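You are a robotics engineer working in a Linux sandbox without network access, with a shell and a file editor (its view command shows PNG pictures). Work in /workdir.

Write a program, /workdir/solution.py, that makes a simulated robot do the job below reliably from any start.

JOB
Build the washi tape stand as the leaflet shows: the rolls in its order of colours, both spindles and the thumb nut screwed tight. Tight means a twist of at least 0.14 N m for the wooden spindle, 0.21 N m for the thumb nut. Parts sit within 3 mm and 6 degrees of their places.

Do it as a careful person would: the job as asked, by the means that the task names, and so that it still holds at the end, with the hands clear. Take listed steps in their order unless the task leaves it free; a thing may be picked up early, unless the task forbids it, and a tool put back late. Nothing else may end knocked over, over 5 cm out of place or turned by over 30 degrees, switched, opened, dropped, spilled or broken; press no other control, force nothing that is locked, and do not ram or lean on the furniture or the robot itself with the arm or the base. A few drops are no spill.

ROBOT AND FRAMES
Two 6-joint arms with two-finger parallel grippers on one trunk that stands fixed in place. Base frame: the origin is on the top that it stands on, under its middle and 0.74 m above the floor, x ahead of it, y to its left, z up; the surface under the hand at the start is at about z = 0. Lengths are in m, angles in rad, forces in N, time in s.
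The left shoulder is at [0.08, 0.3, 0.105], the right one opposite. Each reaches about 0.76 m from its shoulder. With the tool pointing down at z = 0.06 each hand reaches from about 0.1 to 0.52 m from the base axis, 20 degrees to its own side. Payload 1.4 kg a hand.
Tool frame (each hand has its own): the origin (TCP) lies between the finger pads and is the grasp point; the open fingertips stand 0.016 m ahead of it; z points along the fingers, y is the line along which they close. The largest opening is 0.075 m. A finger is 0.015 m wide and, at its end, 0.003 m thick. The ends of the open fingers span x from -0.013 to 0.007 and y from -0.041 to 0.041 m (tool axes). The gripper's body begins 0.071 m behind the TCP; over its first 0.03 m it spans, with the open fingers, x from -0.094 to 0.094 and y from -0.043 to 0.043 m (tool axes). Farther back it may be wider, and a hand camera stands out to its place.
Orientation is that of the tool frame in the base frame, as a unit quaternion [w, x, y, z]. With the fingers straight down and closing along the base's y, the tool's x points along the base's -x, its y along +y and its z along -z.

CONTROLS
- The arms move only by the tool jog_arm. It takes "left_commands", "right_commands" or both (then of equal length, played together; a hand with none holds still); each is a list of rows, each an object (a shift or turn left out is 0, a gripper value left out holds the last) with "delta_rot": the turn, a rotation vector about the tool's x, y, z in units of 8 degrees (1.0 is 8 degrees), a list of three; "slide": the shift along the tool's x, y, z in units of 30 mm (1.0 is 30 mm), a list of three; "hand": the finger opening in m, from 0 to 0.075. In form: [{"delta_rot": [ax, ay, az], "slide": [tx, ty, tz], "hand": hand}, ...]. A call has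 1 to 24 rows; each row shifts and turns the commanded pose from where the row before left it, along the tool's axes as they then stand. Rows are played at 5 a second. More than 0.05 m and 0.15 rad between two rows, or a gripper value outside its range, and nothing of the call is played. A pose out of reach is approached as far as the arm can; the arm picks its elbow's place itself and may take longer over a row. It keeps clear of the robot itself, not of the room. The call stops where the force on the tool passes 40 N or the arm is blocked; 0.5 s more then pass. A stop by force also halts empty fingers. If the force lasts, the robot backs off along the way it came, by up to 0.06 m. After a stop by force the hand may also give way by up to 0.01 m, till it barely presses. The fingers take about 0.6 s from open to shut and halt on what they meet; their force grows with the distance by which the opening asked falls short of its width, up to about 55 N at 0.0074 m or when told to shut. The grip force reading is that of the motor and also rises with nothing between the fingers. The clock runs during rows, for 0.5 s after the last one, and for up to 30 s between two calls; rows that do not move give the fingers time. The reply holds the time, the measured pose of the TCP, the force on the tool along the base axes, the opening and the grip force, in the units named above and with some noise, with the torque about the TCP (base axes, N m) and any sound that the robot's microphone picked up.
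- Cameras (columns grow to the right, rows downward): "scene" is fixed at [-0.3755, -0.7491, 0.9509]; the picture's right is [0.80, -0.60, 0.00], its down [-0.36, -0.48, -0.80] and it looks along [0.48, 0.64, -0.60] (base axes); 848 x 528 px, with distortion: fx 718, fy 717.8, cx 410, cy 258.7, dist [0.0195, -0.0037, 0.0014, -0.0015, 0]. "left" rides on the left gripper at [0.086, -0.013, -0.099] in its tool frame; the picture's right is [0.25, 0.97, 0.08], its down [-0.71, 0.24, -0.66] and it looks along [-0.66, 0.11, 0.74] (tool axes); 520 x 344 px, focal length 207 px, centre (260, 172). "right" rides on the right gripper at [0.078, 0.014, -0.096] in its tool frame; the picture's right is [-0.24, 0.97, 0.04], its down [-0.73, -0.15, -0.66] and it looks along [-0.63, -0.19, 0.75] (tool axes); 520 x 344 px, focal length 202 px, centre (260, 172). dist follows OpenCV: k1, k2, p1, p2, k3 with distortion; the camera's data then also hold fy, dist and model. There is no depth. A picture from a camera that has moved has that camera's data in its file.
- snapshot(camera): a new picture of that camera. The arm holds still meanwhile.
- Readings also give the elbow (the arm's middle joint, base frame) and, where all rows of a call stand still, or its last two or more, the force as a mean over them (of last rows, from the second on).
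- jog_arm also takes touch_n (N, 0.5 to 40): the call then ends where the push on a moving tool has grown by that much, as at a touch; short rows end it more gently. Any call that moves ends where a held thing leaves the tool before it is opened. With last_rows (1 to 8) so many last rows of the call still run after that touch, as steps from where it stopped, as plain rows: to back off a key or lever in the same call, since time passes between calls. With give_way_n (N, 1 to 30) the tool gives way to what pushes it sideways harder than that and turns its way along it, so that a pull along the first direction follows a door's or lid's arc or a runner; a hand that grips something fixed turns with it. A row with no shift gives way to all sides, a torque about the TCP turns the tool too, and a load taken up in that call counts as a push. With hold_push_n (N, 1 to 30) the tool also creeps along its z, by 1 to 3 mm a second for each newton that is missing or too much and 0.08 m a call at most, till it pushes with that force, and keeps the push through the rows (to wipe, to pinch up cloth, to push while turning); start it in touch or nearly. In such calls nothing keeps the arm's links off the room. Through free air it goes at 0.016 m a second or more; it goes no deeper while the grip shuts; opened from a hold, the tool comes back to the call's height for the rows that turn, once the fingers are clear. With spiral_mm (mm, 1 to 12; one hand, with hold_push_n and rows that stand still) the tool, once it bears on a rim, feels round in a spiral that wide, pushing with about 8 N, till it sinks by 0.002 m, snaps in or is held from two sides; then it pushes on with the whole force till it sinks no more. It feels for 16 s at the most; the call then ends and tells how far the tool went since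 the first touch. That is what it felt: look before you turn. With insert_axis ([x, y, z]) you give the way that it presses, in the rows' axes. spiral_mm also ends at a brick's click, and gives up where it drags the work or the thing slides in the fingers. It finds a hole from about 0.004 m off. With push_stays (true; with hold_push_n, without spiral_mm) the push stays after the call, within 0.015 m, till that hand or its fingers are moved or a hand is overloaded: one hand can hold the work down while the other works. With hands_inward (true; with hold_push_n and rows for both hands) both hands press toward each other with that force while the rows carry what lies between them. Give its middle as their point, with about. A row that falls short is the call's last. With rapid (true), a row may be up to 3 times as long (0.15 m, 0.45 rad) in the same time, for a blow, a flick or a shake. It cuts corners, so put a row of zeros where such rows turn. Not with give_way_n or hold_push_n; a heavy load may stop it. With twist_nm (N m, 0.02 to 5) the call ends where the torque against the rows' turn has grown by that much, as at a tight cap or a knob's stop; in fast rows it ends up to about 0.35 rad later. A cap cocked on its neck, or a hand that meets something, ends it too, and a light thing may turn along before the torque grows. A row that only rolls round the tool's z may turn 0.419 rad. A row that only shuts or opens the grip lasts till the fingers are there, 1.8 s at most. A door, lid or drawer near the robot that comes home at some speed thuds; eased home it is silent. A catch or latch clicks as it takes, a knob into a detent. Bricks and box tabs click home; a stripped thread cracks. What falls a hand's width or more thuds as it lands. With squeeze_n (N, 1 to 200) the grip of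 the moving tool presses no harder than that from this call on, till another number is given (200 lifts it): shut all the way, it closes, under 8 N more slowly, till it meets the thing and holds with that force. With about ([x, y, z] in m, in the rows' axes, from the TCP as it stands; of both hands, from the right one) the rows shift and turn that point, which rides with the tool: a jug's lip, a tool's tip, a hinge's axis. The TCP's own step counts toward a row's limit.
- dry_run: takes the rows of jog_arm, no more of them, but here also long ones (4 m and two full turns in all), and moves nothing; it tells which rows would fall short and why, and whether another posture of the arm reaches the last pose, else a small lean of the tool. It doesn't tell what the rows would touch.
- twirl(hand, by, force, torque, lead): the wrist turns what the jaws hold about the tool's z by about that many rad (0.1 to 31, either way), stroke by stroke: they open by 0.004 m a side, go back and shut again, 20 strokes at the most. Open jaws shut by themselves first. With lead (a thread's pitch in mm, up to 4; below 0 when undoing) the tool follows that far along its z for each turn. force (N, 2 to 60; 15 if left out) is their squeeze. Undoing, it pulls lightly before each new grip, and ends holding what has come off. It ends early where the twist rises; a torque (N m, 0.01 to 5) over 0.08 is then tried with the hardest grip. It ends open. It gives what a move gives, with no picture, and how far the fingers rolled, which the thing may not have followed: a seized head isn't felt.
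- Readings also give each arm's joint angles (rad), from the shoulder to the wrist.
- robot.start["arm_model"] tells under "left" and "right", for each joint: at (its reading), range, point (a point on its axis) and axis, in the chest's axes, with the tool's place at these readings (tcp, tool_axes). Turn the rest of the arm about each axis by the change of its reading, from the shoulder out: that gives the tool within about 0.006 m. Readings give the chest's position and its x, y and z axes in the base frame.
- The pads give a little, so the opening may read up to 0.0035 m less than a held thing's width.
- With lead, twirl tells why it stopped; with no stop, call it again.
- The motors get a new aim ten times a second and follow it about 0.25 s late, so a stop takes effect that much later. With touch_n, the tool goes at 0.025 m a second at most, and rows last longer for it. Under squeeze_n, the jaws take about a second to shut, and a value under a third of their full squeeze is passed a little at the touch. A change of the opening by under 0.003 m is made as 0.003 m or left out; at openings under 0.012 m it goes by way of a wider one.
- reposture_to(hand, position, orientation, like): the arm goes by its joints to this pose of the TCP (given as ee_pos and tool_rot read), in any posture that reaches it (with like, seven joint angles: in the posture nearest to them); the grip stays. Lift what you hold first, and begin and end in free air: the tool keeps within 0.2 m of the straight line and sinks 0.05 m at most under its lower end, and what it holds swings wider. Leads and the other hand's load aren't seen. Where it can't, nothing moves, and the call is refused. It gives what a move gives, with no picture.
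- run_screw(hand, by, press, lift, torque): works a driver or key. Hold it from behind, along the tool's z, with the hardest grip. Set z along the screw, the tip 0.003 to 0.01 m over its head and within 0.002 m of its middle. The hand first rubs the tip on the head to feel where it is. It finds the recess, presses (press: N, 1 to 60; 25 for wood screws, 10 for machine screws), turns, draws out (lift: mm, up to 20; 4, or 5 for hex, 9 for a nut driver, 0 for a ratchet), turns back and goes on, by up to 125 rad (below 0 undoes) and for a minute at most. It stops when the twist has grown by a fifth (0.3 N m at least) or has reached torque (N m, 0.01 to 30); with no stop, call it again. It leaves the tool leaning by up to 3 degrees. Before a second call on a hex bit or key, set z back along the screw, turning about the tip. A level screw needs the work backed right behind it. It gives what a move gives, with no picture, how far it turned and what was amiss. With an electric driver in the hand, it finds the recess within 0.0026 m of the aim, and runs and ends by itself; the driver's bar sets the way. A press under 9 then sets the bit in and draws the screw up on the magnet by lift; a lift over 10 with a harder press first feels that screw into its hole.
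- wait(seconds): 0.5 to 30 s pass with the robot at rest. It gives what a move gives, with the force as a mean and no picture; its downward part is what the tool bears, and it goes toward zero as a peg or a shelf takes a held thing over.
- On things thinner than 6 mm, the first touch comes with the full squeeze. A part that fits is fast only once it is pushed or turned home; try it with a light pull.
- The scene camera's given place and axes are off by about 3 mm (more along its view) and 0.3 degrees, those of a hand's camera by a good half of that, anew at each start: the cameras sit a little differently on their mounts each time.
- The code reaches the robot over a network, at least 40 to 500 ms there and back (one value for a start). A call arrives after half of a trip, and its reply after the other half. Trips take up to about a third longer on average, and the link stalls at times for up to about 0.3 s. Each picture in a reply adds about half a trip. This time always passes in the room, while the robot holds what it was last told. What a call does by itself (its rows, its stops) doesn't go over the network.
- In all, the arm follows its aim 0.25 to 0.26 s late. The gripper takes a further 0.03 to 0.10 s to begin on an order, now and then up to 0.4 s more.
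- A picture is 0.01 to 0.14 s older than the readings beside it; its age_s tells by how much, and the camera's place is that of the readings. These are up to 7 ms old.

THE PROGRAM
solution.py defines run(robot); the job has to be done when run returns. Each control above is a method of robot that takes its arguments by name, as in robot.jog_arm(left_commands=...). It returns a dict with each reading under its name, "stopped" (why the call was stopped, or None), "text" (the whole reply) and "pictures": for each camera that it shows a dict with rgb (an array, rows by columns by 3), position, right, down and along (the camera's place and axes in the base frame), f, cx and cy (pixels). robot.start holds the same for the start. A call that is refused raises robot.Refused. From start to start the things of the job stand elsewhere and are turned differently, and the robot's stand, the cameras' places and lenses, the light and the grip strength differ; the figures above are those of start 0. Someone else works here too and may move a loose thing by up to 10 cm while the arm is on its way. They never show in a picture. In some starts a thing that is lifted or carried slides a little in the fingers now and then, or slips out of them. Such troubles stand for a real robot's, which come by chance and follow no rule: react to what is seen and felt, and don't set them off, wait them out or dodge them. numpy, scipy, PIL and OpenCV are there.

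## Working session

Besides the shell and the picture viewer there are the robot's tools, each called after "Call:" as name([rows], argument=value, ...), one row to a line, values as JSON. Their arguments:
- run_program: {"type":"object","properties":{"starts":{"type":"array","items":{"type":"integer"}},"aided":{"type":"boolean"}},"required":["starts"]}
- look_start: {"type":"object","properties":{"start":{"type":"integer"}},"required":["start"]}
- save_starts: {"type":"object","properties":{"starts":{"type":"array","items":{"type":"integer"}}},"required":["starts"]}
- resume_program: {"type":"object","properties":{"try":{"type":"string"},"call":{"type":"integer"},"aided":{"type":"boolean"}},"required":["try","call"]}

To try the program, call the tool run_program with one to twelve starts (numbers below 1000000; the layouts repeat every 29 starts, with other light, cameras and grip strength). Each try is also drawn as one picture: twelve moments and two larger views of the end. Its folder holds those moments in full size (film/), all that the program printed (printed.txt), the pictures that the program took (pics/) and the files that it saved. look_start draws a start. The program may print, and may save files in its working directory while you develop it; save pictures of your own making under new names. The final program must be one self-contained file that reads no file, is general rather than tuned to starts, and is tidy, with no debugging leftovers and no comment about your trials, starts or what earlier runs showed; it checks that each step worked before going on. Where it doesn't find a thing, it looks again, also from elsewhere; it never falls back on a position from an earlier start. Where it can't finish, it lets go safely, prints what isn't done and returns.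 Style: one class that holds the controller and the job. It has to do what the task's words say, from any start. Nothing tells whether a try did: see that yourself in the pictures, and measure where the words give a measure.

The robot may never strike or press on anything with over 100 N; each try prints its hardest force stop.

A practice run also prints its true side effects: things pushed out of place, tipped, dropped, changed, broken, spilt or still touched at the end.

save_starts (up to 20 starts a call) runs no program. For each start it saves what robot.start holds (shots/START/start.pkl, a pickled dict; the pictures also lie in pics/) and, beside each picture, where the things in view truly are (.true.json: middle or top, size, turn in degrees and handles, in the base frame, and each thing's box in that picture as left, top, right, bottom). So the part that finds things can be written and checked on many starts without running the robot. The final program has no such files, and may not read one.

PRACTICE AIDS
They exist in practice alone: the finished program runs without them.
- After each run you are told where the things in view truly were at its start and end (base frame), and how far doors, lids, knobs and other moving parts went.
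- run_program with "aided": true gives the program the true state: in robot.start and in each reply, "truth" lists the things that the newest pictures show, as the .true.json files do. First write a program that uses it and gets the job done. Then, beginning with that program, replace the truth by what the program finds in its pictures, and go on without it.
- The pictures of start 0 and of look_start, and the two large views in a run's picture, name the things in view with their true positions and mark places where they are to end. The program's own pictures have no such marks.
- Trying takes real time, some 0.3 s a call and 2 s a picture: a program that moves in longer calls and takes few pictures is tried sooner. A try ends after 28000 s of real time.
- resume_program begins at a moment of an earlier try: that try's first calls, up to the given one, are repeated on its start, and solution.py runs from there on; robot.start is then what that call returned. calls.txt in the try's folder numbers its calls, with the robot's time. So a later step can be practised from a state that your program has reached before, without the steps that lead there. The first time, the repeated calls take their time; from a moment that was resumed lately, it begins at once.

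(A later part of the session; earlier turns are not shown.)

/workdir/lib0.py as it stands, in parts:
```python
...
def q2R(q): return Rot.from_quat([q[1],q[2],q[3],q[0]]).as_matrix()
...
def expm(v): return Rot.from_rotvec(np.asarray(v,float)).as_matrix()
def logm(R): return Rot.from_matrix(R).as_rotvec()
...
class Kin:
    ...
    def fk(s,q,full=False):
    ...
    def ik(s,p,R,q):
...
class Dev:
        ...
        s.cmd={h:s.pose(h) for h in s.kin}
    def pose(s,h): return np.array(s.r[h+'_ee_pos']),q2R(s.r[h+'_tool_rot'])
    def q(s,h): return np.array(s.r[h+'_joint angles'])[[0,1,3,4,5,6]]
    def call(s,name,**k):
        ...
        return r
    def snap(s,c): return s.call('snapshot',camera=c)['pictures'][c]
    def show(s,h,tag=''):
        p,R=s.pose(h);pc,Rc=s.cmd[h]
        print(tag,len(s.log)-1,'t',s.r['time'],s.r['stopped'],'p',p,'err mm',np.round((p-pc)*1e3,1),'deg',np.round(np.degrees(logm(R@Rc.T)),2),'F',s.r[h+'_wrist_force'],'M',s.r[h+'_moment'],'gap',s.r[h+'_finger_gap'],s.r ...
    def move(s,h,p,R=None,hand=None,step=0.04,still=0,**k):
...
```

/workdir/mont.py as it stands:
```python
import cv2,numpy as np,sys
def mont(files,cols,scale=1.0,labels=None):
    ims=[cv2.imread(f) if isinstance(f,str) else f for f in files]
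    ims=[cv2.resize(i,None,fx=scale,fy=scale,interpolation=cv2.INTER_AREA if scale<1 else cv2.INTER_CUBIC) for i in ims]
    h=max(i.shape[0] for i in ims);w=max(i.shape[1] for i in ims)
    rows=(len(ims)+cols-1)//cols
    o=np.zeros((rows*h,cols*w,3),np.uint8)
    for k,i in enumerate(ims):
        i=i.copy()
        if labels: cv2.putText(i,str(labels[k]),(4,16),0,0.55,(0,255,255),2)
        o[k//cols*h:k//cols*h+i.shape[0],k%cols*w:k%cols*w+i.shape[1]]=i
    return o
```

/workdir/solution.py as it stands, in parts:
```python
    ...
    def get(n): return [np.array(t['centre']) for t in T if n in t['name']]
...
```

View /workdir/tmp/m1.jpg

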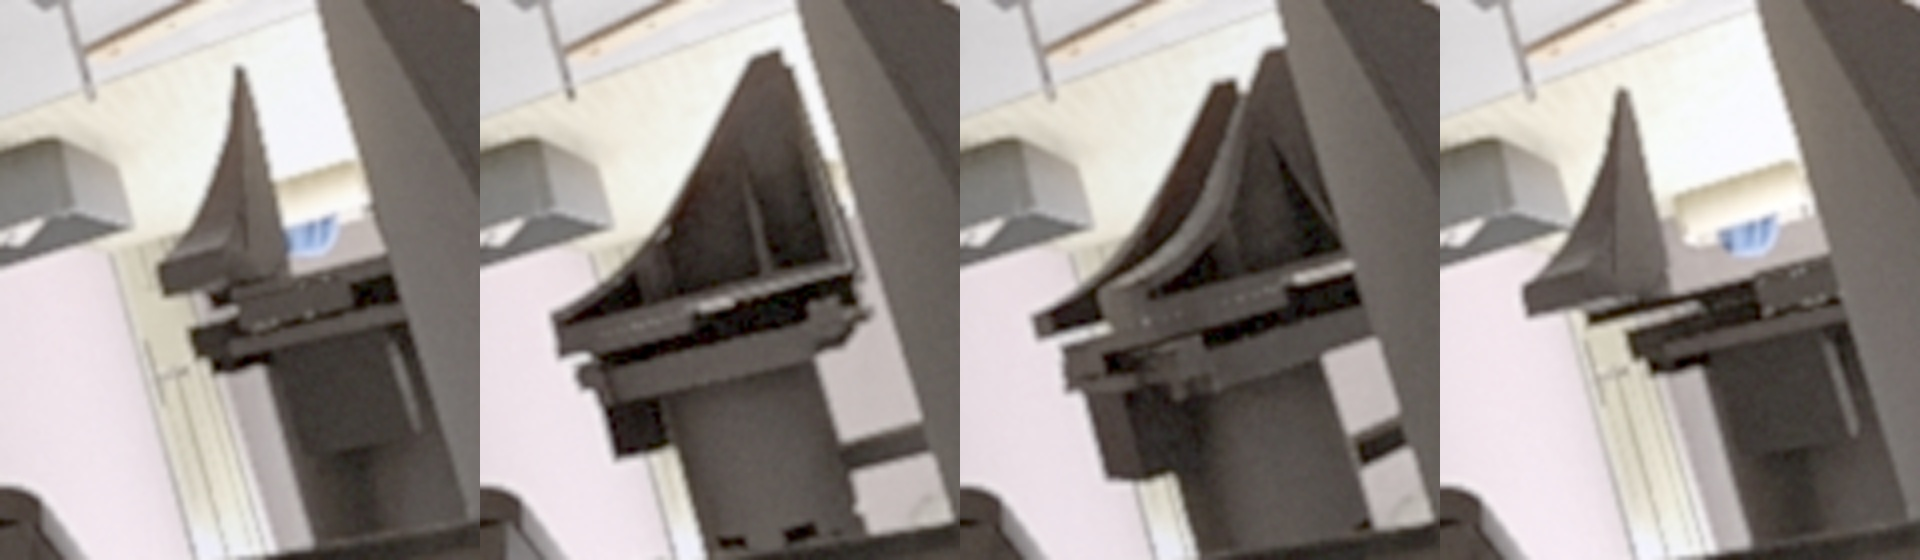

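```bash
cd /workdir && cat > vis0.py <<'E'
from lib0 import *
import cv2
from mont import mont
class View:
    def __init__(s,p):
        s.rgb=p['rgb'];s.p=np.array(p['position'],float)
        s.R=Rot.from_matrix(np.c_[p['right'],p['down'],p['along']]).as_matrix()
        s.f=np.array([p['f'],p.get('fy',p['f'])]);s.c=np.array([p['cx'],p['cy']])-0.5;s.dist=p.get('dist')
        s.im=cv2.GaussianBlur(s.rgb.astype(np.float32),(0,0),0.5)
    def proj(s,X):
        Y=(X-s.p)@s.R;x=Y[...,:2]/np.maximum(Y[...,2:],1e-3)
        if s.dist is not None:
            k1,k2,p1,p2,k3=s.dist;a,b=x[...,0],x[...,1];r2=a*a+b*b;g=1+r2*(k1+r2*(k2+r2*k3))
            x=np.stack([a*g+2*p1*a*b+p2*(r2+2*a*a),b*g+p1*(r2+2*b*b)+2*p2*a*b],-1)
        return x*s.f+s.c
    def prof(s,uv,n,S):
        m=(uv[:,None]+n[:,None]*S[None,:,None]).astype(np.float32)
        return cv2.remap(s.im,m[...,0],m[...,1],cv2.INTER_CUBIC,borderMode=cv2.BORDER_REPLICATE)
def grip_inside(Y,gap,m=0.002):
    z=Y[...,2];ay=np.abs(Y[...,1])-gap/2
    th=np.interp(z,[-0.045,-0.0075,0.016],[0.0255,0.008,0.003]);xm=np.interp(z,[-0.055,-0.04,-0.02,0,0.016],[-0.09,-0.055,-0.03,-0.014,-0.005])
    f=(z<0.016+m)&(z>-0.07)&(ay>-m)&(ay<th+m)&(Y[...,0]<0.006+m)&(Y[...,0]>xm-m)
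    return f|((z<-0.057+m)&(z>-0.2)&(np.abs(Y[...,1])<0.045+m)&(Y[...,0]<0.008+m)&(Y[...,0]>-0.095))
def hidden_by_grip(v,X,tp,tR,gap,cp):
    d=X-v.p;L=np.linalg.norm(d,axis=1);d=(d/L[:,None])@v.R@tR.T
    t=np.arange(0.06,0.2,0.002)
    return (grip_inside(tp+d[:,None]*t[None,:,None],gap,0.003)&(t[None]<L[:,None])).any(1)
E
cat > c1.py <<'E'
from vis0 import *
import sys
from scipy.optimize import least_squares
RW=0.0157
a=np.linspace(0,2*np.pi,40,endpoint=False);U=np.c_[np.cos(a),np.sin(a),0*a];TT=np.c_[-np.sin(a),np.cos(a),0*a]
def views(run,h='left'):
    log=pickle.load(open(f'runs/{run}/log.pkl','rb'));out=[]
    for k,(n,a,r) in enumerate(log):
        if 'time' in r: last=r
        if h in r['pictures']:
            v=View(r['pictures'][h]);v.k=k;v.r=last;v.p0=v.p.copy();v.R0=v.R.copy()
            v.tp=np.array(last[h+'_ee_pos']);v.tR=q2R(last[h+'_tool_rot']);v.gap=last[h+'_finger_gap'];v.q=np.array(last[h+'_joint angles'])[[0,1,3,4,5,6]]
            v.mp=v.tR.T@(v.p-v.tp);v.mR=v.tR.T@v.R
            out.append(v)
    return out,log
def meas(v,C,L):
    X=(C[:,None]+RW*U).reshape(-1,3);T=np.tile(TT,(len(C),1));idx=np.repeat(np.arange(len(C)),len(U));ui=np.tile(np.arange(len(U)),len(C))
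    uv=v.proj(X);t=v.proj(X+1e-4*T)-uv;t/=np.linalg.norm(t,axis=1)[:,None]+1e-12;n=np.c_[t[:,1],-t[:,0]]
    ok=(uv>3).all(1)&(uv<[516,340]).all(1)&((X-v.p)@v.R[:,2]>0.03)&~hidden_by_grip(v,X,v.mp,v.mR,v.gap,0)
    X,uv,n,idx,ui=X[ok],uv[ok],n[ok],idx[ok],ui[ok]
    if L is None: return uv,idx
    S=np.arange(-L-1.5,L+1.51,0.25);P=v.prof(uv,n,S).min(2)
    g=2*P[:,6:-6]-P[:,:-12]-P[:,12:];S=S[6:-6]
    j=g.argmax(1);st=g.max(1);ok=(st>15)&(j>0)&(j<len(S)-1)
    return X[ok],(uv+n*S[j][:,None])[ok],n[ok],idx[ok],ui[ok]
def fitview(v,C):
    w=v.im.min(2);rid=np.maximum(w-cv2.GaussianBlur(w,(0,0),1.5),0);ch=v.im/(v.im.sum(2,keepdims=True)+30);ch=np.linalg.norm(ch-np.median(ch[:150].reshape(-1,3),0),axis=2)
    sc=cv2.GaussianBlur(np.minimum(rid,20)*cv2.GaussianBlur(ch,(0,0),2.5),(0,0),1.2)
    best=None;R0=v.R
    for rz in np.radians(np.arange(-5,5.1,1)):
        v.R=R0@expm([0,0,rz]);uv,idx=meas(v,C,None)
        if len(uv)<60: v.R=R0;return None
        d=np.c_[(uv-v.c)/v.f,np.ones(len(uv))]
        for rx in np.radians(np.arange(-6,6.1,0.4)):
            for ry in np.radians(np.arange(-6,6.1,0.4)):
                e=d+np.cross(d,[rx,ry,0]);q=np.round(e[:,:2]/e[:,2:]*v.f+v.c).astype(int)
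                s=sc[q[:,1].clip(0,343),q[:,0].clip(0,519)].mean()
                if best is None or s>best[0]: best=(s,rx,ry,rz)
    v.R=R0@expm([0,0,best[3]])@expm([best[1],best[2],0])
    for L in (4,3,2,1.5,1.5):
        X,uv,n,idx,ui=meas(v,C,L);p,R=v.p.copy(),v.R.copy()
        def f(x):
            v.p=p+x[:3];v.R=expm(x[3:])@R
            return np.r_[((v.proj(X)-uv)*n).sum(1),(v.p-v.p0)/0.05]
        r=least_squares(f,np.zeros(6),loss='cauchy',f_scale=0.3*L);f(r.x)
    v.m=(uv,n,idx,ui);v.rms=np.median(np.abs(r.fun));v.nobj=(np.bincount(idx)>15).sum()
    return v
if __name__=='__main__':
  for run in sys.argv[1:]:
    V,log=views(run);T=log[0][2]['truth']
    C=np.array([t['centre'] for t in T if 'roll' in t['name']])+[0,0,0.0075];C[:,2]=C[:,2].mean()
    V=[v for v in V if fitview(v,C) and v.nobj>=3 and v.rms<0.5]
    P0=[(v.p.copy(),v.R.copy()) for v in V];nC=len(C)
    def f(x):
        Cn=C.copy();Cn[:,:2]+=x[:2*nC].reshape(-1,2);out=[x[:2*nC]/0.0003];rw=RW+x[2*nC]
        for i,v in enumerate(V):
            y=x[2*nC+1+6*i:][:6];v.p=P0[i][0]+y[:3];v.R=expm(y[3:])@P0[i][1]
            uv,n,idx,ui=v.m;out.append(((v.proj(Cn[idx]+rw*U[ui])-uv)*n).sum(1))
        return np.concatenate(out)
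    r=least_squares(f,np.zeros(2*nC+1+6*len(V)),loss='soft_l1',f_scale=0.3,max_nfev=8,x_scale=1e-3);f(r.x)
    print(run,len(V),'rms',np.median(np.abs(r.fun)),'dC',(r.x[:2*nC]*1e3).round(1),'RW',RW+r.x[2*nC])
    for v in V[:14]:
        Rt=v.R@v.mR.T;pt=v.p-Rt@v.mp
        print(v.k,v.nobj,v.q,'dTCP',((pt-v.tp)*1e3).round(1),'rot',np.degrees(logm(Rt@v.tR.T)).round(1),'tool',np.degrees(logm(v.tR.T@Rt)).round(1))
    pickle.dump([{k:getattr(v,k) for k in 'k q p R p0 R0 tp tR mp mR nobj r'.split()} for v in V],open(f'tmp/cal_{run}.pkl','wb'))
E
time python3 c1.py 005_start4 005_start13 > tmp/o1 & python3 c1.py 005_start6 006_start33 > tmp/o2; wait; cat tmp/o1; head -8 tmp/o2; grep start33 tmp/o2
```

```text
005_start4 32 rms 0.09105872320638395 dC [ 0.3 -0.2  0.2  0.6 -0.3 -0.1 -0.2  0.4  0.1 -0.1  0.1 -0.1 -0.1  0.  -0.1  0.1] RW 0.015429660824555491
0 3 [0.009 0.438 1.33  1.382 1.56  0.012] dTCP [ 1.6 -2.2  1.1] rot [-2.4 -0.4 -1.2] tool [ 2.4 -0.4  1.2]
3 4 [ 0.211 -0.028  1.658  1.471  1.696  0.204] dTCP [-0.2 -2.6 -0.4] rot [-2.6 -0.  -1.2] tool [ 2.7 -0.2  1. ]
5 5 [-0.098  0.098  1.665  1.356  1.332  0.965] dTCP [ 0.6 -0.3  3.4] rot [-2.3 -1.4 -1.4] tool [2.1 1.5 1.6]
7 5 [0.599 0.368 1.29  1.417 1.457 0.031] dTCP [-0.2 -1.1  0.3] rot [-2.   0.7 -1.2] tool [ 2.1 -0.4  1.1]
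9 3 [ 0.703 -0.051  1.808  1.18   1.335  0.977] dTCP [-0.5  0.7  2.1] rot [-1.5  0.4 -1.5] tool [1.3 1.2 1.3]
11 3 [ 0.785 -0.037  1.782  1.257  1.337  0.571] dTCP [-0.8 -1.   0.3] rot [-1.7  0.4 -1.2] tool [1.7 0.4 1.1]
13 5 [ 0.606 -0.351  1.834  1.435  1.611  1.421] dTCP [-3.8 -1.8  0.9] rot [-1.5  0.5 -1.9] tool [0.8 1.8 1.5]
15 4 [0.255 0.295 1.475 1.47  1.208 1.101] dTCP [ 1.8 -0.1  2.9] rot [-2.5 -1.  -0.9] tool [1.9 1.4 1.6]
17 5 [ 0.56  -0.284  1.953  1.131  1.297  1.328] dTCP [-1.7  1.   2.1] rot [-1.5 -0.2 -1.7] tool [1.  1.5 1.4]
20 4 [ 0.747 -0.295  1.963  1.112  1.401  1.196] dTCP [-2.1  0.5  1. ] rot [-1.1  0.2 -1.8] tool [0.9 1.3 1.4]
22 3 [-0.037  0.26   1.45   1.218  1.161  0.859] dTCP [-3.5  1.1  3.9] rot [-2.  -2.5 -1.5] tool [2.9 0.6 1.9]
24 6 [ 0.761 -0.089  1.742  1.29   1.524  1.395] dTCP [-2.3  0.1  1.1] rot [-1.4  0.7 -1.6] tool [0.7 1.7 1.3]
26 5 [ 0.628 -0.024  1.705  1.319  1.333  1.084] dTCP [-1.6 -0.6  1.8] rot [-1.8  0.2 -1.5] tool [1.3 1.3 1.5]
28 5 [ 0.787 -0.237  1.925  1.208  1.37   1.126] dTCP [-1.8  0.4  1.2] rot [-1.4  0.4 -1.6] tool [1.1 1.3 1.3]
005_start13 33 rms 0.09800562156360781 dC [-0.1 -0.2 -0.  -0.   0.5  0.1 -0.7 -0.2 -0.1 -0.4  0.2  0.3 -0.   0.1  0.5  0.3] RW 0.01550094422267631
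3 3 [ 0.202 -0.026  1.658  1.47   1.693  0.195] dTCP [-3.1  0.1  0.5] rot [-1.8  3.4  6.6] tool [ 1.4  4.1 -6.3]
7 4 [0.599 0.37  1.29  1.417 1.459 0.035] dTCP [-5.3  9.1  1.2] rot [0.8 5.3 6.6] tool [ 1.8  4.1 -7.3]
9 5 [ 0.698 -0.049  1.812  1.169  1.333  0.974] dTCP [-0.7 10.1  0.3] rot [1.4 6.3 6. ] tool [-2.4  3.6 -7.6]
11 4 [ 0.787 -0.037  1.787  1.25   1.335  0.578] dTCP [-2.8 10.9  2.1] rot [2.1 5.9 6.4] tool [-0.7  4.3 -7.8]
13 5 [ 0.607 -0.349  1.831  1.435  1.613  1.417] dTCP [ 0.1  6.4 -2.2] rot [-0.6  5.   5.8] tool [-3.7  2.6 -6.2]
15 3 [0.257 0.297 1.47  1.473 1.208 1.103] dTCP [3.8 5.9 1.3] rot [-1.   5.2  6.2] tool [-0.8  3.6 -7.2]
17 5 [ 0.559 -0.281  1.951  1.129  1.306  1.328] dTCP [ 1.7  8.3 -0.8] rot [-0.3  6.8  5.5] tool [-3.2  2.6 -7.7]
20 5 [ 0.749 -0.295  1.967  1.101  1.405  1.199] dTCP [-0.3 10.  -1.9] rot [0.6 6.5 5.6] tool [-3.1  3.  -7.4]
24 4 [ 0.757 -0.084  1.731  1.29   1.525  1.396] dTCP [ 1.5 10.2 -2.2] rot [0.9 5.2 6.2] tool [-3.8  2.3 -6.8]
26 5 [ 0.63  -0.024  1.712  1.314  1.333  1.089] dTCP [-0.3  7.3  1.3] rot [1.2 6.  6. ] tool [-2.7  3.3 -7.4]
28 5 [ 0.787 -0.239  1.93   1.201  1.377  1.131] dTCP [ 2.2 13.7  0.7] rot [1.4 6.5 5.3] tool [-2.9  3.8 -7. ]
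30 8 [0.768 0.216 1.438 1.288 1.417 0.819] dTCP [-2.  10.4 -0.9] rot [1.6 5.7 6.2] tool [-1.9  4.  -7.3]
32 4 [ 0.257 -0.169  1.738  1.436  1.536  0.836] dTCP [-0.5  0.4  0.7] rot [-1.6  4.5  6.1] tool [-1.5  3.9 -6.6]
34 6 [ 0.387 -0.436  1.943  1.314  1.182  0.712] dTCP [-1.6  4.5  3.5] rot [-1.1  7.4  5.4] tool [-0.8  3.9 -8.3]
005_start6 27 rms 0.09674280179725003 dC [-0.3  0.  -0.6 -0.1  0.1  0.  -0.  -0.3  0.2  0.5 -0.6  0.   0.1  0.   0.3  0. ] RW 0.015543065077637124
7 4 [0.597 0.368 1.292 1.421 1.457 0.033] dTCP [-5.2 -3.3  0.8] rot [-1.4 -2.   1. ] tool [ 0.1 -2.5 -0.7]
9 4 [ 0.7   -0.047  1.812  1.166  1.332  0.974] dTCP [-3.2  0.1  0.8] rot [-2.7 -1.3 -0.1] tool [ 2.9 -0.5  0.5]
11 5 [ 0.789 -0.038  1.789  1.251  1.333  0.578] dTCP [-7.  -4.9  2. ] rot [-1.4 -1.6  1. ] tool [ 1.  -2.1 -0.5]
13 4 [ 0.606 -0.347  1.834  1.433  1.611  1.415] dTCP [-7.4 -8.3  5.1] rot [-1.5 -1.9  0.6] tool [ 2.4 -0.3 -0.7]
15 4 [0.255 0.295 1.47  1.482 1.213 1.103] dTCP [-3.2 -4.1  2.6] rot [-0.4 -2.3  0.7] tool [ 2.1 -1.2  0.2]
20 4 [ 0.742 -0.293  1.965  1.103  1.398  1.19 ] dTCP [-5.2  0.8  1.6] rot [-3.2 -1.4 -0.1] tool [3.5 0.1 0.1]
24 4 [ 0.761 -0.093  1.754  1.286  1.525  1.395] dTCP [-7.  -7.7  3.9] rot [-1.5 -1.6  1. ] tool [ 2.1 -0.6 -0.8]
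006_start33 12 rms 0.11958457366953662 dC [ 0.1  0.1 -0.   0.  -0.1 -0.4 -0.1 -0.1 -0.   0.1  0.2 -0.1  0.   0.1 -0.  -0. ] RW 0.015531178950473975
real	0m59.813s
user	0m59.595s
sys	0m0.563s
```

```bash
cd /workdir && cat > c2.py <<'E'
from lib0 import *
from scipy.optimize import least_squares
import sys
st=pickle.load(open('shots/0/start.pkl','rb'));K=Kin(st['arm_model']['left'],np.array([0,0,0.105]))
def grav(q):
    p,R,P,A=K.fk(q,True)
    cs=[(P[1]+P[2])/2,(P[2]+P[3])/2,(P[3]+P[4])/2,P[5],p+R@[-0.0446,0,-0.09]];ms=[1.47,0.98,0.47,0.4,0.7]
    return np.array([sum(A[j]@np.cross(cs[k]-P[j],[0,0,-9.81*ms[k]]) for k in range(5) if k+1>=j) for j in range(6)])
for run in ['005_start4','005_start13','005_start6','006_start33']:
    V=[v for v in pickle.load(open(f'tmp/cal_{run}.pkl','rb')) if v['nobj']>=4]
    for v in V:
        v['q']=K.ik(v['tp'],v['tR'],v['q'])[0];v['g']=grav(v['q'])
        v['Rt']=v['R']@v['mR'].T;v['pt']=v['p']-v['Rt']@v['mp']
    for terms in (['off'],['off','tool'],['off','tool','sign'],['off','tool','flex'],['off','tool','gain'],['off','tool','sign','flex'],['off','tool','sign','gain'],['off','tool','sign','gain','base']):
        def f(x):
            d=dict(zip(terms,x.reshape(-1,6)));o=[];z=np.zeros(6)
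            for v in V:
                q=v['q']+d['off']+d.get('sign',z)*np.tanh(v['g']/0.03)+d.get('flex',z)*v['g']+d.get('gain',z)*(v['q']-K.at)
                p,R=K.fk(q);t=d.get('tool',z);p=p+R@t[:3];R=R@expm(t[3:])
                b=d.get('base',z);p=expm(b[3:])@p+b[:3];R=expm(b[3:])@R
                o.append(np.r_[(v['pt']-p)*1e3,np.degrees(logm(v['Rt']@R.T))*3])
            return np.r_[np.ravel(o),x*5]
        r=least_squares(f,np.zeros(6*len(terms)));e=r.fun[:6*len(V)].reshape(-1,6)
        print(run,len(V),terms,'rms',(np.sqrt((e**2).mean(0))/[1,1,1,3,3,3]).round(2))
        if terms in (['off','tool','sign','gain'],):
            for t,x in zip(terms,r.x.reshape(-1,6)): print('     ',t,(x*1e3).round(1))
E
python3 c2.py
```

```text
005_start4 23 ['off'] rms [1.17 0.94 0.85 0.26 0.2  0.13]
005_start4 23 ['off', 'tool'] rms [0.68 0.47 0.75 0.25 0.17 0.12]
005_start4 23 ['off', 'tool', 'sign'] rms [0.65 0.45 0.74 0.24 0.16 0.12]
005_start4 23 ['off', 'tool', 'flex'] rms [0.55 0.52 0.64 0.23 0.14 0.12]
005_start4 23 ['off', 'tool', 'gain'] rms [0.59 0.49 0.68 0.23 0.16 0.13]
005_start4 23 ['off', 'tool', 'sign', 'flex'] rms [0.55 0.52 0.64 0.23 0.14 0.12]
005_start4 23 ['off', 'tool', 'sign', 'gain'] rms [0.57 0.49 0.67 0.23 0.15 0.13]
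      off [-14.4  -2.2   8.7 -15.4 -40.8 -18.1]
      tool [-1.3 -0.3 -2.5  2.6 -6.  18.1]
      sign [ 0.  -2.2  8.7  2.5  1.1 17. ]
      gain [ 1.6  6.3  1.3 -8.9  4.6 -1.4]
005_start4 23 ['off', 'tool', 'sign', 'gain', 'base'] rms [0.36 0.43 0.14 0.07 0.06 0.09]
005_start13 23 ['off'] rms [3.74 4.29 4.53 0.73 1.56 0.49]
005_start13 23 ['off', 'tool'] rms [2.76 3.97 4.22 0.88 1.28 0.45]
005_start13 23 ['off', 'tool', 'sign'] rms [2.56 3.71 4.22 0.94 1.27 0.36]
005_start13 23 ['off', 'tool', 'flex'] rms [2.73 3.82 4.14 0.89 1.24 0.45]
005_start13 23 ['off', 'tool', 'gain'] rms [2.91 3.23 4.19 0.96 1.17 0.4 ]
005_start13 23 ['off', 'tool', 'sign', 'flex'] rms [2.65 3.82 4.16 0.91 1.21 0.36]
005_start13 23 ['off', 'tool', 'sign', 'gain'] rms [2.87 3.19 4.22 0.96 1.15 0.38]
      off [-39.    0.2  23.5  -1.2 -29.8  31. ]
      tool [  1.2  -4.9  -8.2 -15.   19.  -30.8]
      sign [ -0.    0.2  23.5   5.  -10.   50.8]
      gain [-14.6  -1.6  -6.2 -50.4 -28.1   9.3]
005_start13 23 ['off', 'tool', 'sign', 'gain', 'base'] rms [1.53 1.94 3.91 0.87 1.12 0.4 ]
005_start6 18 ['off'] rms [2.99 3.24 2.63 0.72 0.28 0.5 ]
005_start6 18 ['off', 'tool'] rms [2.3  2.49 2.18 0.62 0.38 0.47]
005_start6 18 ['off', 'tool', 'sign'] rms [2.25 2.47 2.17 0.64 0.39 0.45]
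005_start6 18 ['off', 'tool', 'flex'] rms [2.26 2.51 2.01 0.59 0.41 0.47]
005_start6 18 ['off', 'tool', 'gain'] rms [2.02 2.37 1.93 0.59 0.44 0.48]
005_start6 18 ['off', 'tool', 'sign', 'flex'] rms [2.17 2.43 1.95 0.63 0.44 0.46]
005_start6 18 ['off', 'tool', 'sign', 'gain'] rms [1.94 2.3  1.89 0.63 0.45 0.47]
      off [ 24.7 -17.1  42.4 -90.1   6.9  19.6]
      tool [  0.9   0.9 -13.1   9.4   3.1 -19.7]
      sign [ -0.  -17.1  42.4   2.1   5.  -89.3]
      gain [  6.3  -4.1 -21.   16.6  25.8  -0.2]
005_start6 18 ['off', 'tool', 'sign', 'gain', 'base'] rms [1.66 1.96 1.89 0.63 0.39 0.44]
006_start33 7 ['off'] rms [1.06 1.39 1.95 0.32 0.58 0.38]
006_start33 7 ['off', 'tool'] rms [1.01 1.39 1.89 0.37 0.53 0.38]
006_start33 7 ['off', 'tool', 'sign'] rms [1.12 1.44 1.86 0.36 0.47 0.38]
006_start33 7 ['off', 'tool', 'flex'] rms [0.64 1.19 1.57 0.41 0.52 0.38]
006_start33 7 ['off', 'tool', 'gain'] rms [0.59 1.24 1.77 0.38 0.54 0.36]
006_start33 7 ['off', 'tool', 'sign', 'flex'] rms [0.78 1.24 1.55 0.39 0.49 0.38]
006_start33 7 ['off', 'tool', 'sign', 'gain'] rms [0.66 1.26 1.77 0.36 0.48 0.36]
      off [ -12.3  -11.    11.6 -170.2  -43.6  -15.5]
      tool [-0.5  1.4 -0.1 -7.3  0.2 15.5]
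      sign [ -0.  -11.   11.6 158.8   9.2  24.8]
      gain [ -3.   -4.3 -17.9 -25.   50.2  -4.2]
006_start33 7 ['off', 'tool', 'sign', 'gain', 'base'] rms [0.89 1.12 1.51 0.29 0.49 0.34]
```

```bash
cd /workdir && cat > c3.py <<'E'
from lib0 import *
from scipy.optimize import least_squares
import sys
st=pickle.load(open('shots/0/start.pkl','rb'));K=Kin(st['arm_model']['left'],np.array([0,0,0.105]))
def grav(q):
    p,R,P,A=K.fk(q,True)
    cs=[(P[1]+P[2])/2,(P[2]+P[3])/2,(P[3]+P[4])/2,P[5],p+R@[-0.0446,0,-0.09]];ms=[1.47,0.98,0.47,0.4,0.7]
    return np.array([sum(A[j]@np.cross(cs[k]-P[j],[0,0,-9.81*ms[k]]) for k in range(5) if k+1>=j) for j in range(6)])
for run in sys.argv[1:]:
    V=[v for v in pickle.load(open(f'tmp/cal_{run}.pkl','rb')) if v['nobj']>=4]
    log=pickle.load(open(f'runs/{run}/log.pkl','rb'))
    for v in V:
        v['q']=K.ik(v['tp'],v['tR'],v['q'])[0];v['g']=grav(v['q'])
        v['Rt']=v['R']@v['mR'].T;v['pt']=v['p']-v['Rt']@v['mp']
        qs=[np.array(r['left_joint angles'])[[0,1,3,4,5,6]] for n,a,r in log[:v['k']+1] if 'time' in r]
        v['dq']=qs[-1]-qs[-2] if len(qs)>1 else 0*qs[0]
    for terms in (['off','base'],['off','tool','base'],['off','tool','base','flex'],['off','tool','base','dir'],['off','tool','base','sign']):
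        def model(v,x):
            d=dict(zip(terms,x.reshape(-1,6)));z=np.zeros(6)
            q=v['q']+d['off']+d.get('sign',z)*np.tanh(v['g']/0.03)+d.get('flex',z)*v['g']+d.get('gain',z)*(v['q']-K.at)+d.get('dir',z)*np.tanh(v['dq']/0.02)
            p,R=K.fk(q);t=d.get('tool',z);p=p+R@t[:3];R=R@expm(t[3:])
            b=d.get('base',z);o=np.array([0.06,0.3,0]);p=expm(b[3:])@(p-o)+o+b[:3];R=expm(b[3:])@R
            return p,R
        def f(x):
            o=[]
            for v in V:
                p,R=model(v,x)
                o.append(np.r_[(v['pt']-p)*1e3,np.degrees(logm(v['Rt']@R.T))*3])
            return np.r_[np.ravel(o),x*10]
        r=least_squares(f,np.zeros(6*len(terms)),loss='soft_l1',f_scale=0.5);e=r.fun[:6*len(V)].reshape(-1,6)
        print(run,len(V),terms,'med',(np.median(np.abs(e),0)/[1,1,1,3,3,3]).round(2))
        if terms[-1] in ('sign','flex'):
            for t,x in zip(terms,r.x.reshape(-1,6)): print('     ',t,(x*1e3).round(1))
        if terms==['off','tool','base'] and run!='005_start4':
            for v,ee in zip(V,e):
                p,R,P,A=K.fk(v['q'],True);J=np.vstack([np.cross(A,p-P).T,A.T])
                print(v['k'],v['nobj'],(np.linalg.solve(J,ee*np.r_[[1e-3]*3,[np.radians(1/3)]*3])*1e3).round(0),v['g'][1:5].round(2),v['dq'].round(1))
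E
python3 c3.py 005_start4 005_start13 005_start6
```

```text
005_start4 23 ['off', 'base'] med [0.33 0.58 0.22 0.09 0.03 0.13]
005_start4 23 ['off', 'tool', 'base'] med [0.32 0.28 0.18 0.07 0.03 0.11]
005_start4 23 ['off', 'tool', 'base', 'flex'] med [0.29 0.31 0.08 0.05 0.04 0.09]
      off [ -6.8  -1.1  17.2  -8.2 -46.9 -17.4]
      tool [-1.3 -0.4 -0.8  1.8 -2.9 17.4]
      base [  2.2   1.5  -1.2   1.  -14.9   6.8]
      flex [ 0.   0.8 -1.4  8.8 19.2  2.7]
005_start4 23 ['off', 'tool', 'base', 'dir'] med [0.19 0.21 0.15 0.06 0.04 0.03]
005_start4 23 ['off', 'tool', 'base', 'sign'] med [0.36 0.34 0.15 0.06 0.03 0.07]
      off [ -6.1   2.6  -2.7   3.4 -46.2 -17. ]
      tool [-1.2 -0.3 -2.1  1.9 -3.7 17. ]
      base [  1.6   2.1  -5.    2.3 -12.5   6.1]
      sign [-0.   2.6 -2.7  1.9  1.7 18.8]
005_start13 23 ['off', 'base'] med [0.52 0.96 0.5  0.1  0.09 0.2 ]
005_start13 23 ['off', 'tool', 'base'] med [0.23 0.71 0.29 0.1  0.08 0.18]
7 4 [-2.  3. -4. -0. -1. -0.] [8.31 5.24 0.2  0.07] [ 0.7  0.3 -0.4  0.1  0.1 -0.9]
9 5 [-1. -1.  2.  1.  2.  0.] [5.11 5.52 0.43 0.15] [ 0.1 -0.4  0.5 -0.2 -0.1  0.9]
11 4 [ 0. -0. -1.  0.  1.  4.] [5.1  5.41 0.32 0.15] [ 0.1  0.  -0.   0.1  0.  -0.4]
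13 5 [-1. -1. -0.  0. -5. -4.] [ 2.36  5.28  0.46 -0.03] [-0.2 -0.3  0.   0.2  0.3  0.8]
17 5 [-2. -2.  1. -1. -1.  1.] [3.31 5.67 0.63 0.16] [ 0.3 -0.6  0.5 -0.3  0.1  0.2]
20 5 [ 1. -0. -2.  2.  1.  4.] [3.23 5.72 0.67 0.1 ] [ 0.2 -0.   0.  -0.   0.1 -0.1]
24 4 [-3. -1. -0.  1.  1. -2.] [4.74 5.45 0.42 0.03] [ 0.8 -0.4  0.3  0.1  0.4  0.5]
26 5 [ 5. -2.  1.  0.  2.  1.] [5.17 5.37 0.32 0.15] [-0.1  0.1 -0.   0.  -0.2 -0.3]
28 5 [-22.   3.  -6.  11. -13. -29.] [3.53 5.55 0.49 0.12] [ 0.2 -0.2  0.2 -0.1  0.   0. ]
30 8 [ 1.  1. -0.  1.  4.  1.] [7.29 5.45 0.41 0.1 ] [-0.   0.5 -0.5  0.1  0.  -0.3]
32 4 [ 2. -1.  3. -2.  1. -2.] [3.82 5.26 0.32 0.02] [-0.5 -0.4  0.3  0.1  0.1  0. ]
34 6 [ 1.  0. -3.  1. -1.  6.] [1.86 5.45 0.59 0.24] [ 0.1 -0.3  0.2 -0.1 -0.4 -0.1]
37 4 [ 1. -0.  1. -1. -4.  0.] [1.12 5.45 0.75 0.09] [-0.3 -0.1  0.  -0.   0.2  0.5]
45 6 [-4.  3. -2.  2. -2. -0.] [3.93 5.66 0.68 0.2 ] [ 0.1 -0.5  0.3 -0.1  0.   0.2]
47 4 [ 6. -1.  3. -6.  1. -0.] [5.22 5.21 0.11 0.21] [-0.2  0.2  0.   0.1  0.   0.4]
51 6 [-2.  4. -4.  3.  1. -0.] [8.68 5.4  0.38 0.17] [ 0.2  0.6 -0.7  0.   0.  -0.9]
54 4 [ 5. -1.  4. -7.  3. -1.] [ 4.64  5.06 -0.02  0.21] [-0.4 -0.4  0.5  0.2 -0.1  0.8]
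60 6 [-1. -1.  0.  2.  0.  1.] [5.84 5.48 0.47 0.19] [ 0.9 -0.1  0.  -0.1  0.1  0.3]
62 4 [ 4.  0. -3.  0.  3.  9.] [4.59 5.65 0.55 0.3 ] [ 0.  -0.2  0.4 -0.3 -0.2 -0.6]
68 5 [ 1. -3. -0.  2.  0.  3.] [2.76 5.39 0.4  0.16] [ 0.9  0.1 -0.1  0.2 -0.1 -0.6]
71 5 [  41.  -99.  141. -129.   50.   20.] [4.06 5.24 0.15 0.16] [ 0.1  0.2 -0.   0.   0.  -0.7]
77 4 [ 1. -2.  3.  1.  1. -1.] [ 5.6   5.59  0.5  -0.31] [ 0.1  0.2  0.  -0.4  0.3 -0.3]
79 4 [ 84.  25.  28. -54.  87.  62.] [ 4.83  5.04 -0.04 -0.04] [-0.4 -0.  -0.1  0.4 -0.4 -0. ]
005_start13 23 ['off', 'tool', 'base', 'flex'] med [0.28 0.49 0.27 0.11 0.06 0.19]
      off [ -2.2   0.9  60.4  43.  -46.8  56.2]
      tool [  2.   -3.8  -2.5   2.3   1.  -55.6]
      base [ 16.2  10.7   0.2   7.5 -10.6   2.2]
      flex [-0.   0.8 -7.5 16.6 10.7  6.5]
005_start13 23 ['off', 'tool', 'base', 'dir'] med [0.2  0.39 0.32 0.09 0.04 0.09]
005_start13 23 ['off', 'tool', 'base', 'sign'] med [0.25 0.54 0.35 0.08 0.05 0.13]
      off [ -2.3   3.1   1.   58.2 -46.4  54.4]
      tool [  2.   -3.9  -3.2   1.6   1.2 -53.9]
      base [14.8 11.2 -3.8  8.9 -7.1  2.3]
      sign [-0.   3.1  1.   4.1  1.7 90.6]
005_start6 18 ['off', 'base'] med [0.79 2.57 1.56 0.32 0.13 0.39]
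005_start6 18 ['off', 'tool', 'base'] med [1.07 1.73 1.65 0.47 0.19 0.37]
7 4 [ 1. -8. 12. -7.  2.  7.] [8.31 5.23 0.19 0.08] [ 0.7  0.3 -0.4  0.1  0.1 -0.9]
9 4 [-21.  -1.   9.  -8. -21. -29.] [5.12 5.52 0.43 0.15] [ 0.1 -0.4  0.5 -0.3 -0.1  0.9]
11 5 [16. -1. -8.  5. 11. 23.] [5.09 5.4  0.32 0.15] [ 0.1  0.  -0.   0.1  0.  -0.4]
13 4 [ 30.  23. -32.  17.  11.  29.] [ 2.38  5.28  0.45 -0.03] [-0.2 -0.3  0.   0.2  0.3  0.8]
15 4 [11. -3. -6.  4.  5. 13.] [ 7.5   5.02 -0.07  0.23] [-0.4  0.6 -0.4  0.  -0.4 -0.3]
20 4 [-26.  -7.  15. -15. -26. -28.] [3.25 5.72 0.67 0.1 ] [ 0.2 -0.   0.  -0.   0.1 -0.1]
24 4 [ 16.  18. -26.  16.  10.  22.] [4.66 5.44 0.41 0.03] [ 0.8 -0.4  0.3  0.1  0.4  0.5]
26 4 [-15.  -8.  19. -17. -19. -26.] [5.2  5.37 0.3  0.15] [-0.1  0.1 -0.   0.  -0.2 -0.3]
28 5 [-20.   4.   7. -12. -17. -29.] [3.51 5.55 0.49 0.12] [ 0.2 -0.2  0.2 -0.1  0.   0. ]
56 5 [  8.  16. -22.  16.   5.  14.] [ 6.76  5.32  0.25 -0.  ] [ 0.7  0.2 -0.3 -0.1  0.3  0.3]
60 4 [ -8. -18.  27. -22. -10.  -9.] [5.82 5.48 0.47 0.19] [ 0.9 -0.1  0.  -0.1  0.1  0.3]
62 4 [11. -5. -4.  1. 10. 15.] [4.56 5.64 0.55 0.3 ] [ 0.  -0.2  0.4 -0.3 -0.2 -0.6]
68 4 [-41.   5.  18. -22. -30. -54.] [2.79 5.39 0.4  0.16] [ 0.9  0.1 -0.1  0.2 -0.1 -0.6]
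71 4 [-18.  28. -14.  -2. -15. -30.] [4.12 5.22 0.13 0.16] [ 0.1  0.2 -0.   0.   0.  -0.7]
73 4 [ 5.  2. -1.  2.  5. 10.] [ 5.52  5.36  0.28 -0.1 ] [ 0.7  0.1 -0.2 -0.1  0.4 -0.6]
81 5 [ -0.   1. -15.  13.  -3.  -1.] [ 3.29  5.54  0.52 -0.15] [-0.2 -0.3  0.1 -0.3  0.2 -0.1]
83 5 [ -8.   7. -21.  16.  -8.  -4.] [ 3.33  5.36  0.3  -0.27] [0.3 0.  0.  0.1 0.2 0.2]
92 4 [ 5. -7. 10. -5.  6.  7.] [ 6.7   5.33  0.26 -0.01] [ 0.4  0.1 -0.2  0.  -0.  -0.3]
005_start6 18 ['off', 'tool', 'base', 'flex'] med [1.   1.86 1.42 0.51 0.23 0.38]
      off [  6.7   1.  -72.   18.6  -2.   12.5]
      tool [  0.9   0.7  -9.1   2.8   3.3 -12.6]
      base [ -5.8   3.  -23.    4.9  -3.   -6.7]
      flex [ -0.   -1.3   3.2 -16.7 -10.   -3.9]
005_start6 18 ['off', 'tool', 'base', 'dir'] med [1.06 1.68 1.41 0.5  0.23 0.3 ]
005_start6 18 ['off', 'tool', 'base', 'sign'] med [1.03 1.76 1.64 0.5  0.17 0.4 ]
      off [  6.6  -1.  -15.9   0.1  -3.2  12.7]
      tool [  0.8   0.9  -7.2   2.9   3.  -12.7]
      base [ -4.3   1.8 -16.9  -1.7 -10.8  -6.6]
      sign [ -0.   -1.  -15.9  -2.6   0.8 -62.4]
```

```bash
cd /workdir && cat > v4.py <<'E'
from c1 import *
V,log=views('005_start6');T=log[0][2]['truth']
C=np.array([t['centre'] for t in T if 'roll' in t['name']])+[0,0,0.0075]
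cal={v['k']:v for v in pickle.load(open('tmp/cal_005_start6.pkl','rb'))}
ims=[]
for v in V:
    if v.k in (9,13,26,68):
        v.p=cal[v.k]['p'];v.R=cal[v.k]['R'];im=cv2.resize(v.rgb[...,::-1],None,fx=1.8,fy=1.8,interpolation=cv2.INTER_CUBIC)
        uv,_=meas(v,C,None)
        for q in uv: cv2.circle(im,tuple(((q+0.5)*1.8).astype(int)),0,(0,0,255))
        ims.append(im)
cv2.imwrite('tmp/m1.jpg',mont(ims,2))
E
python3 v4.py
```

```text
(no output)
```

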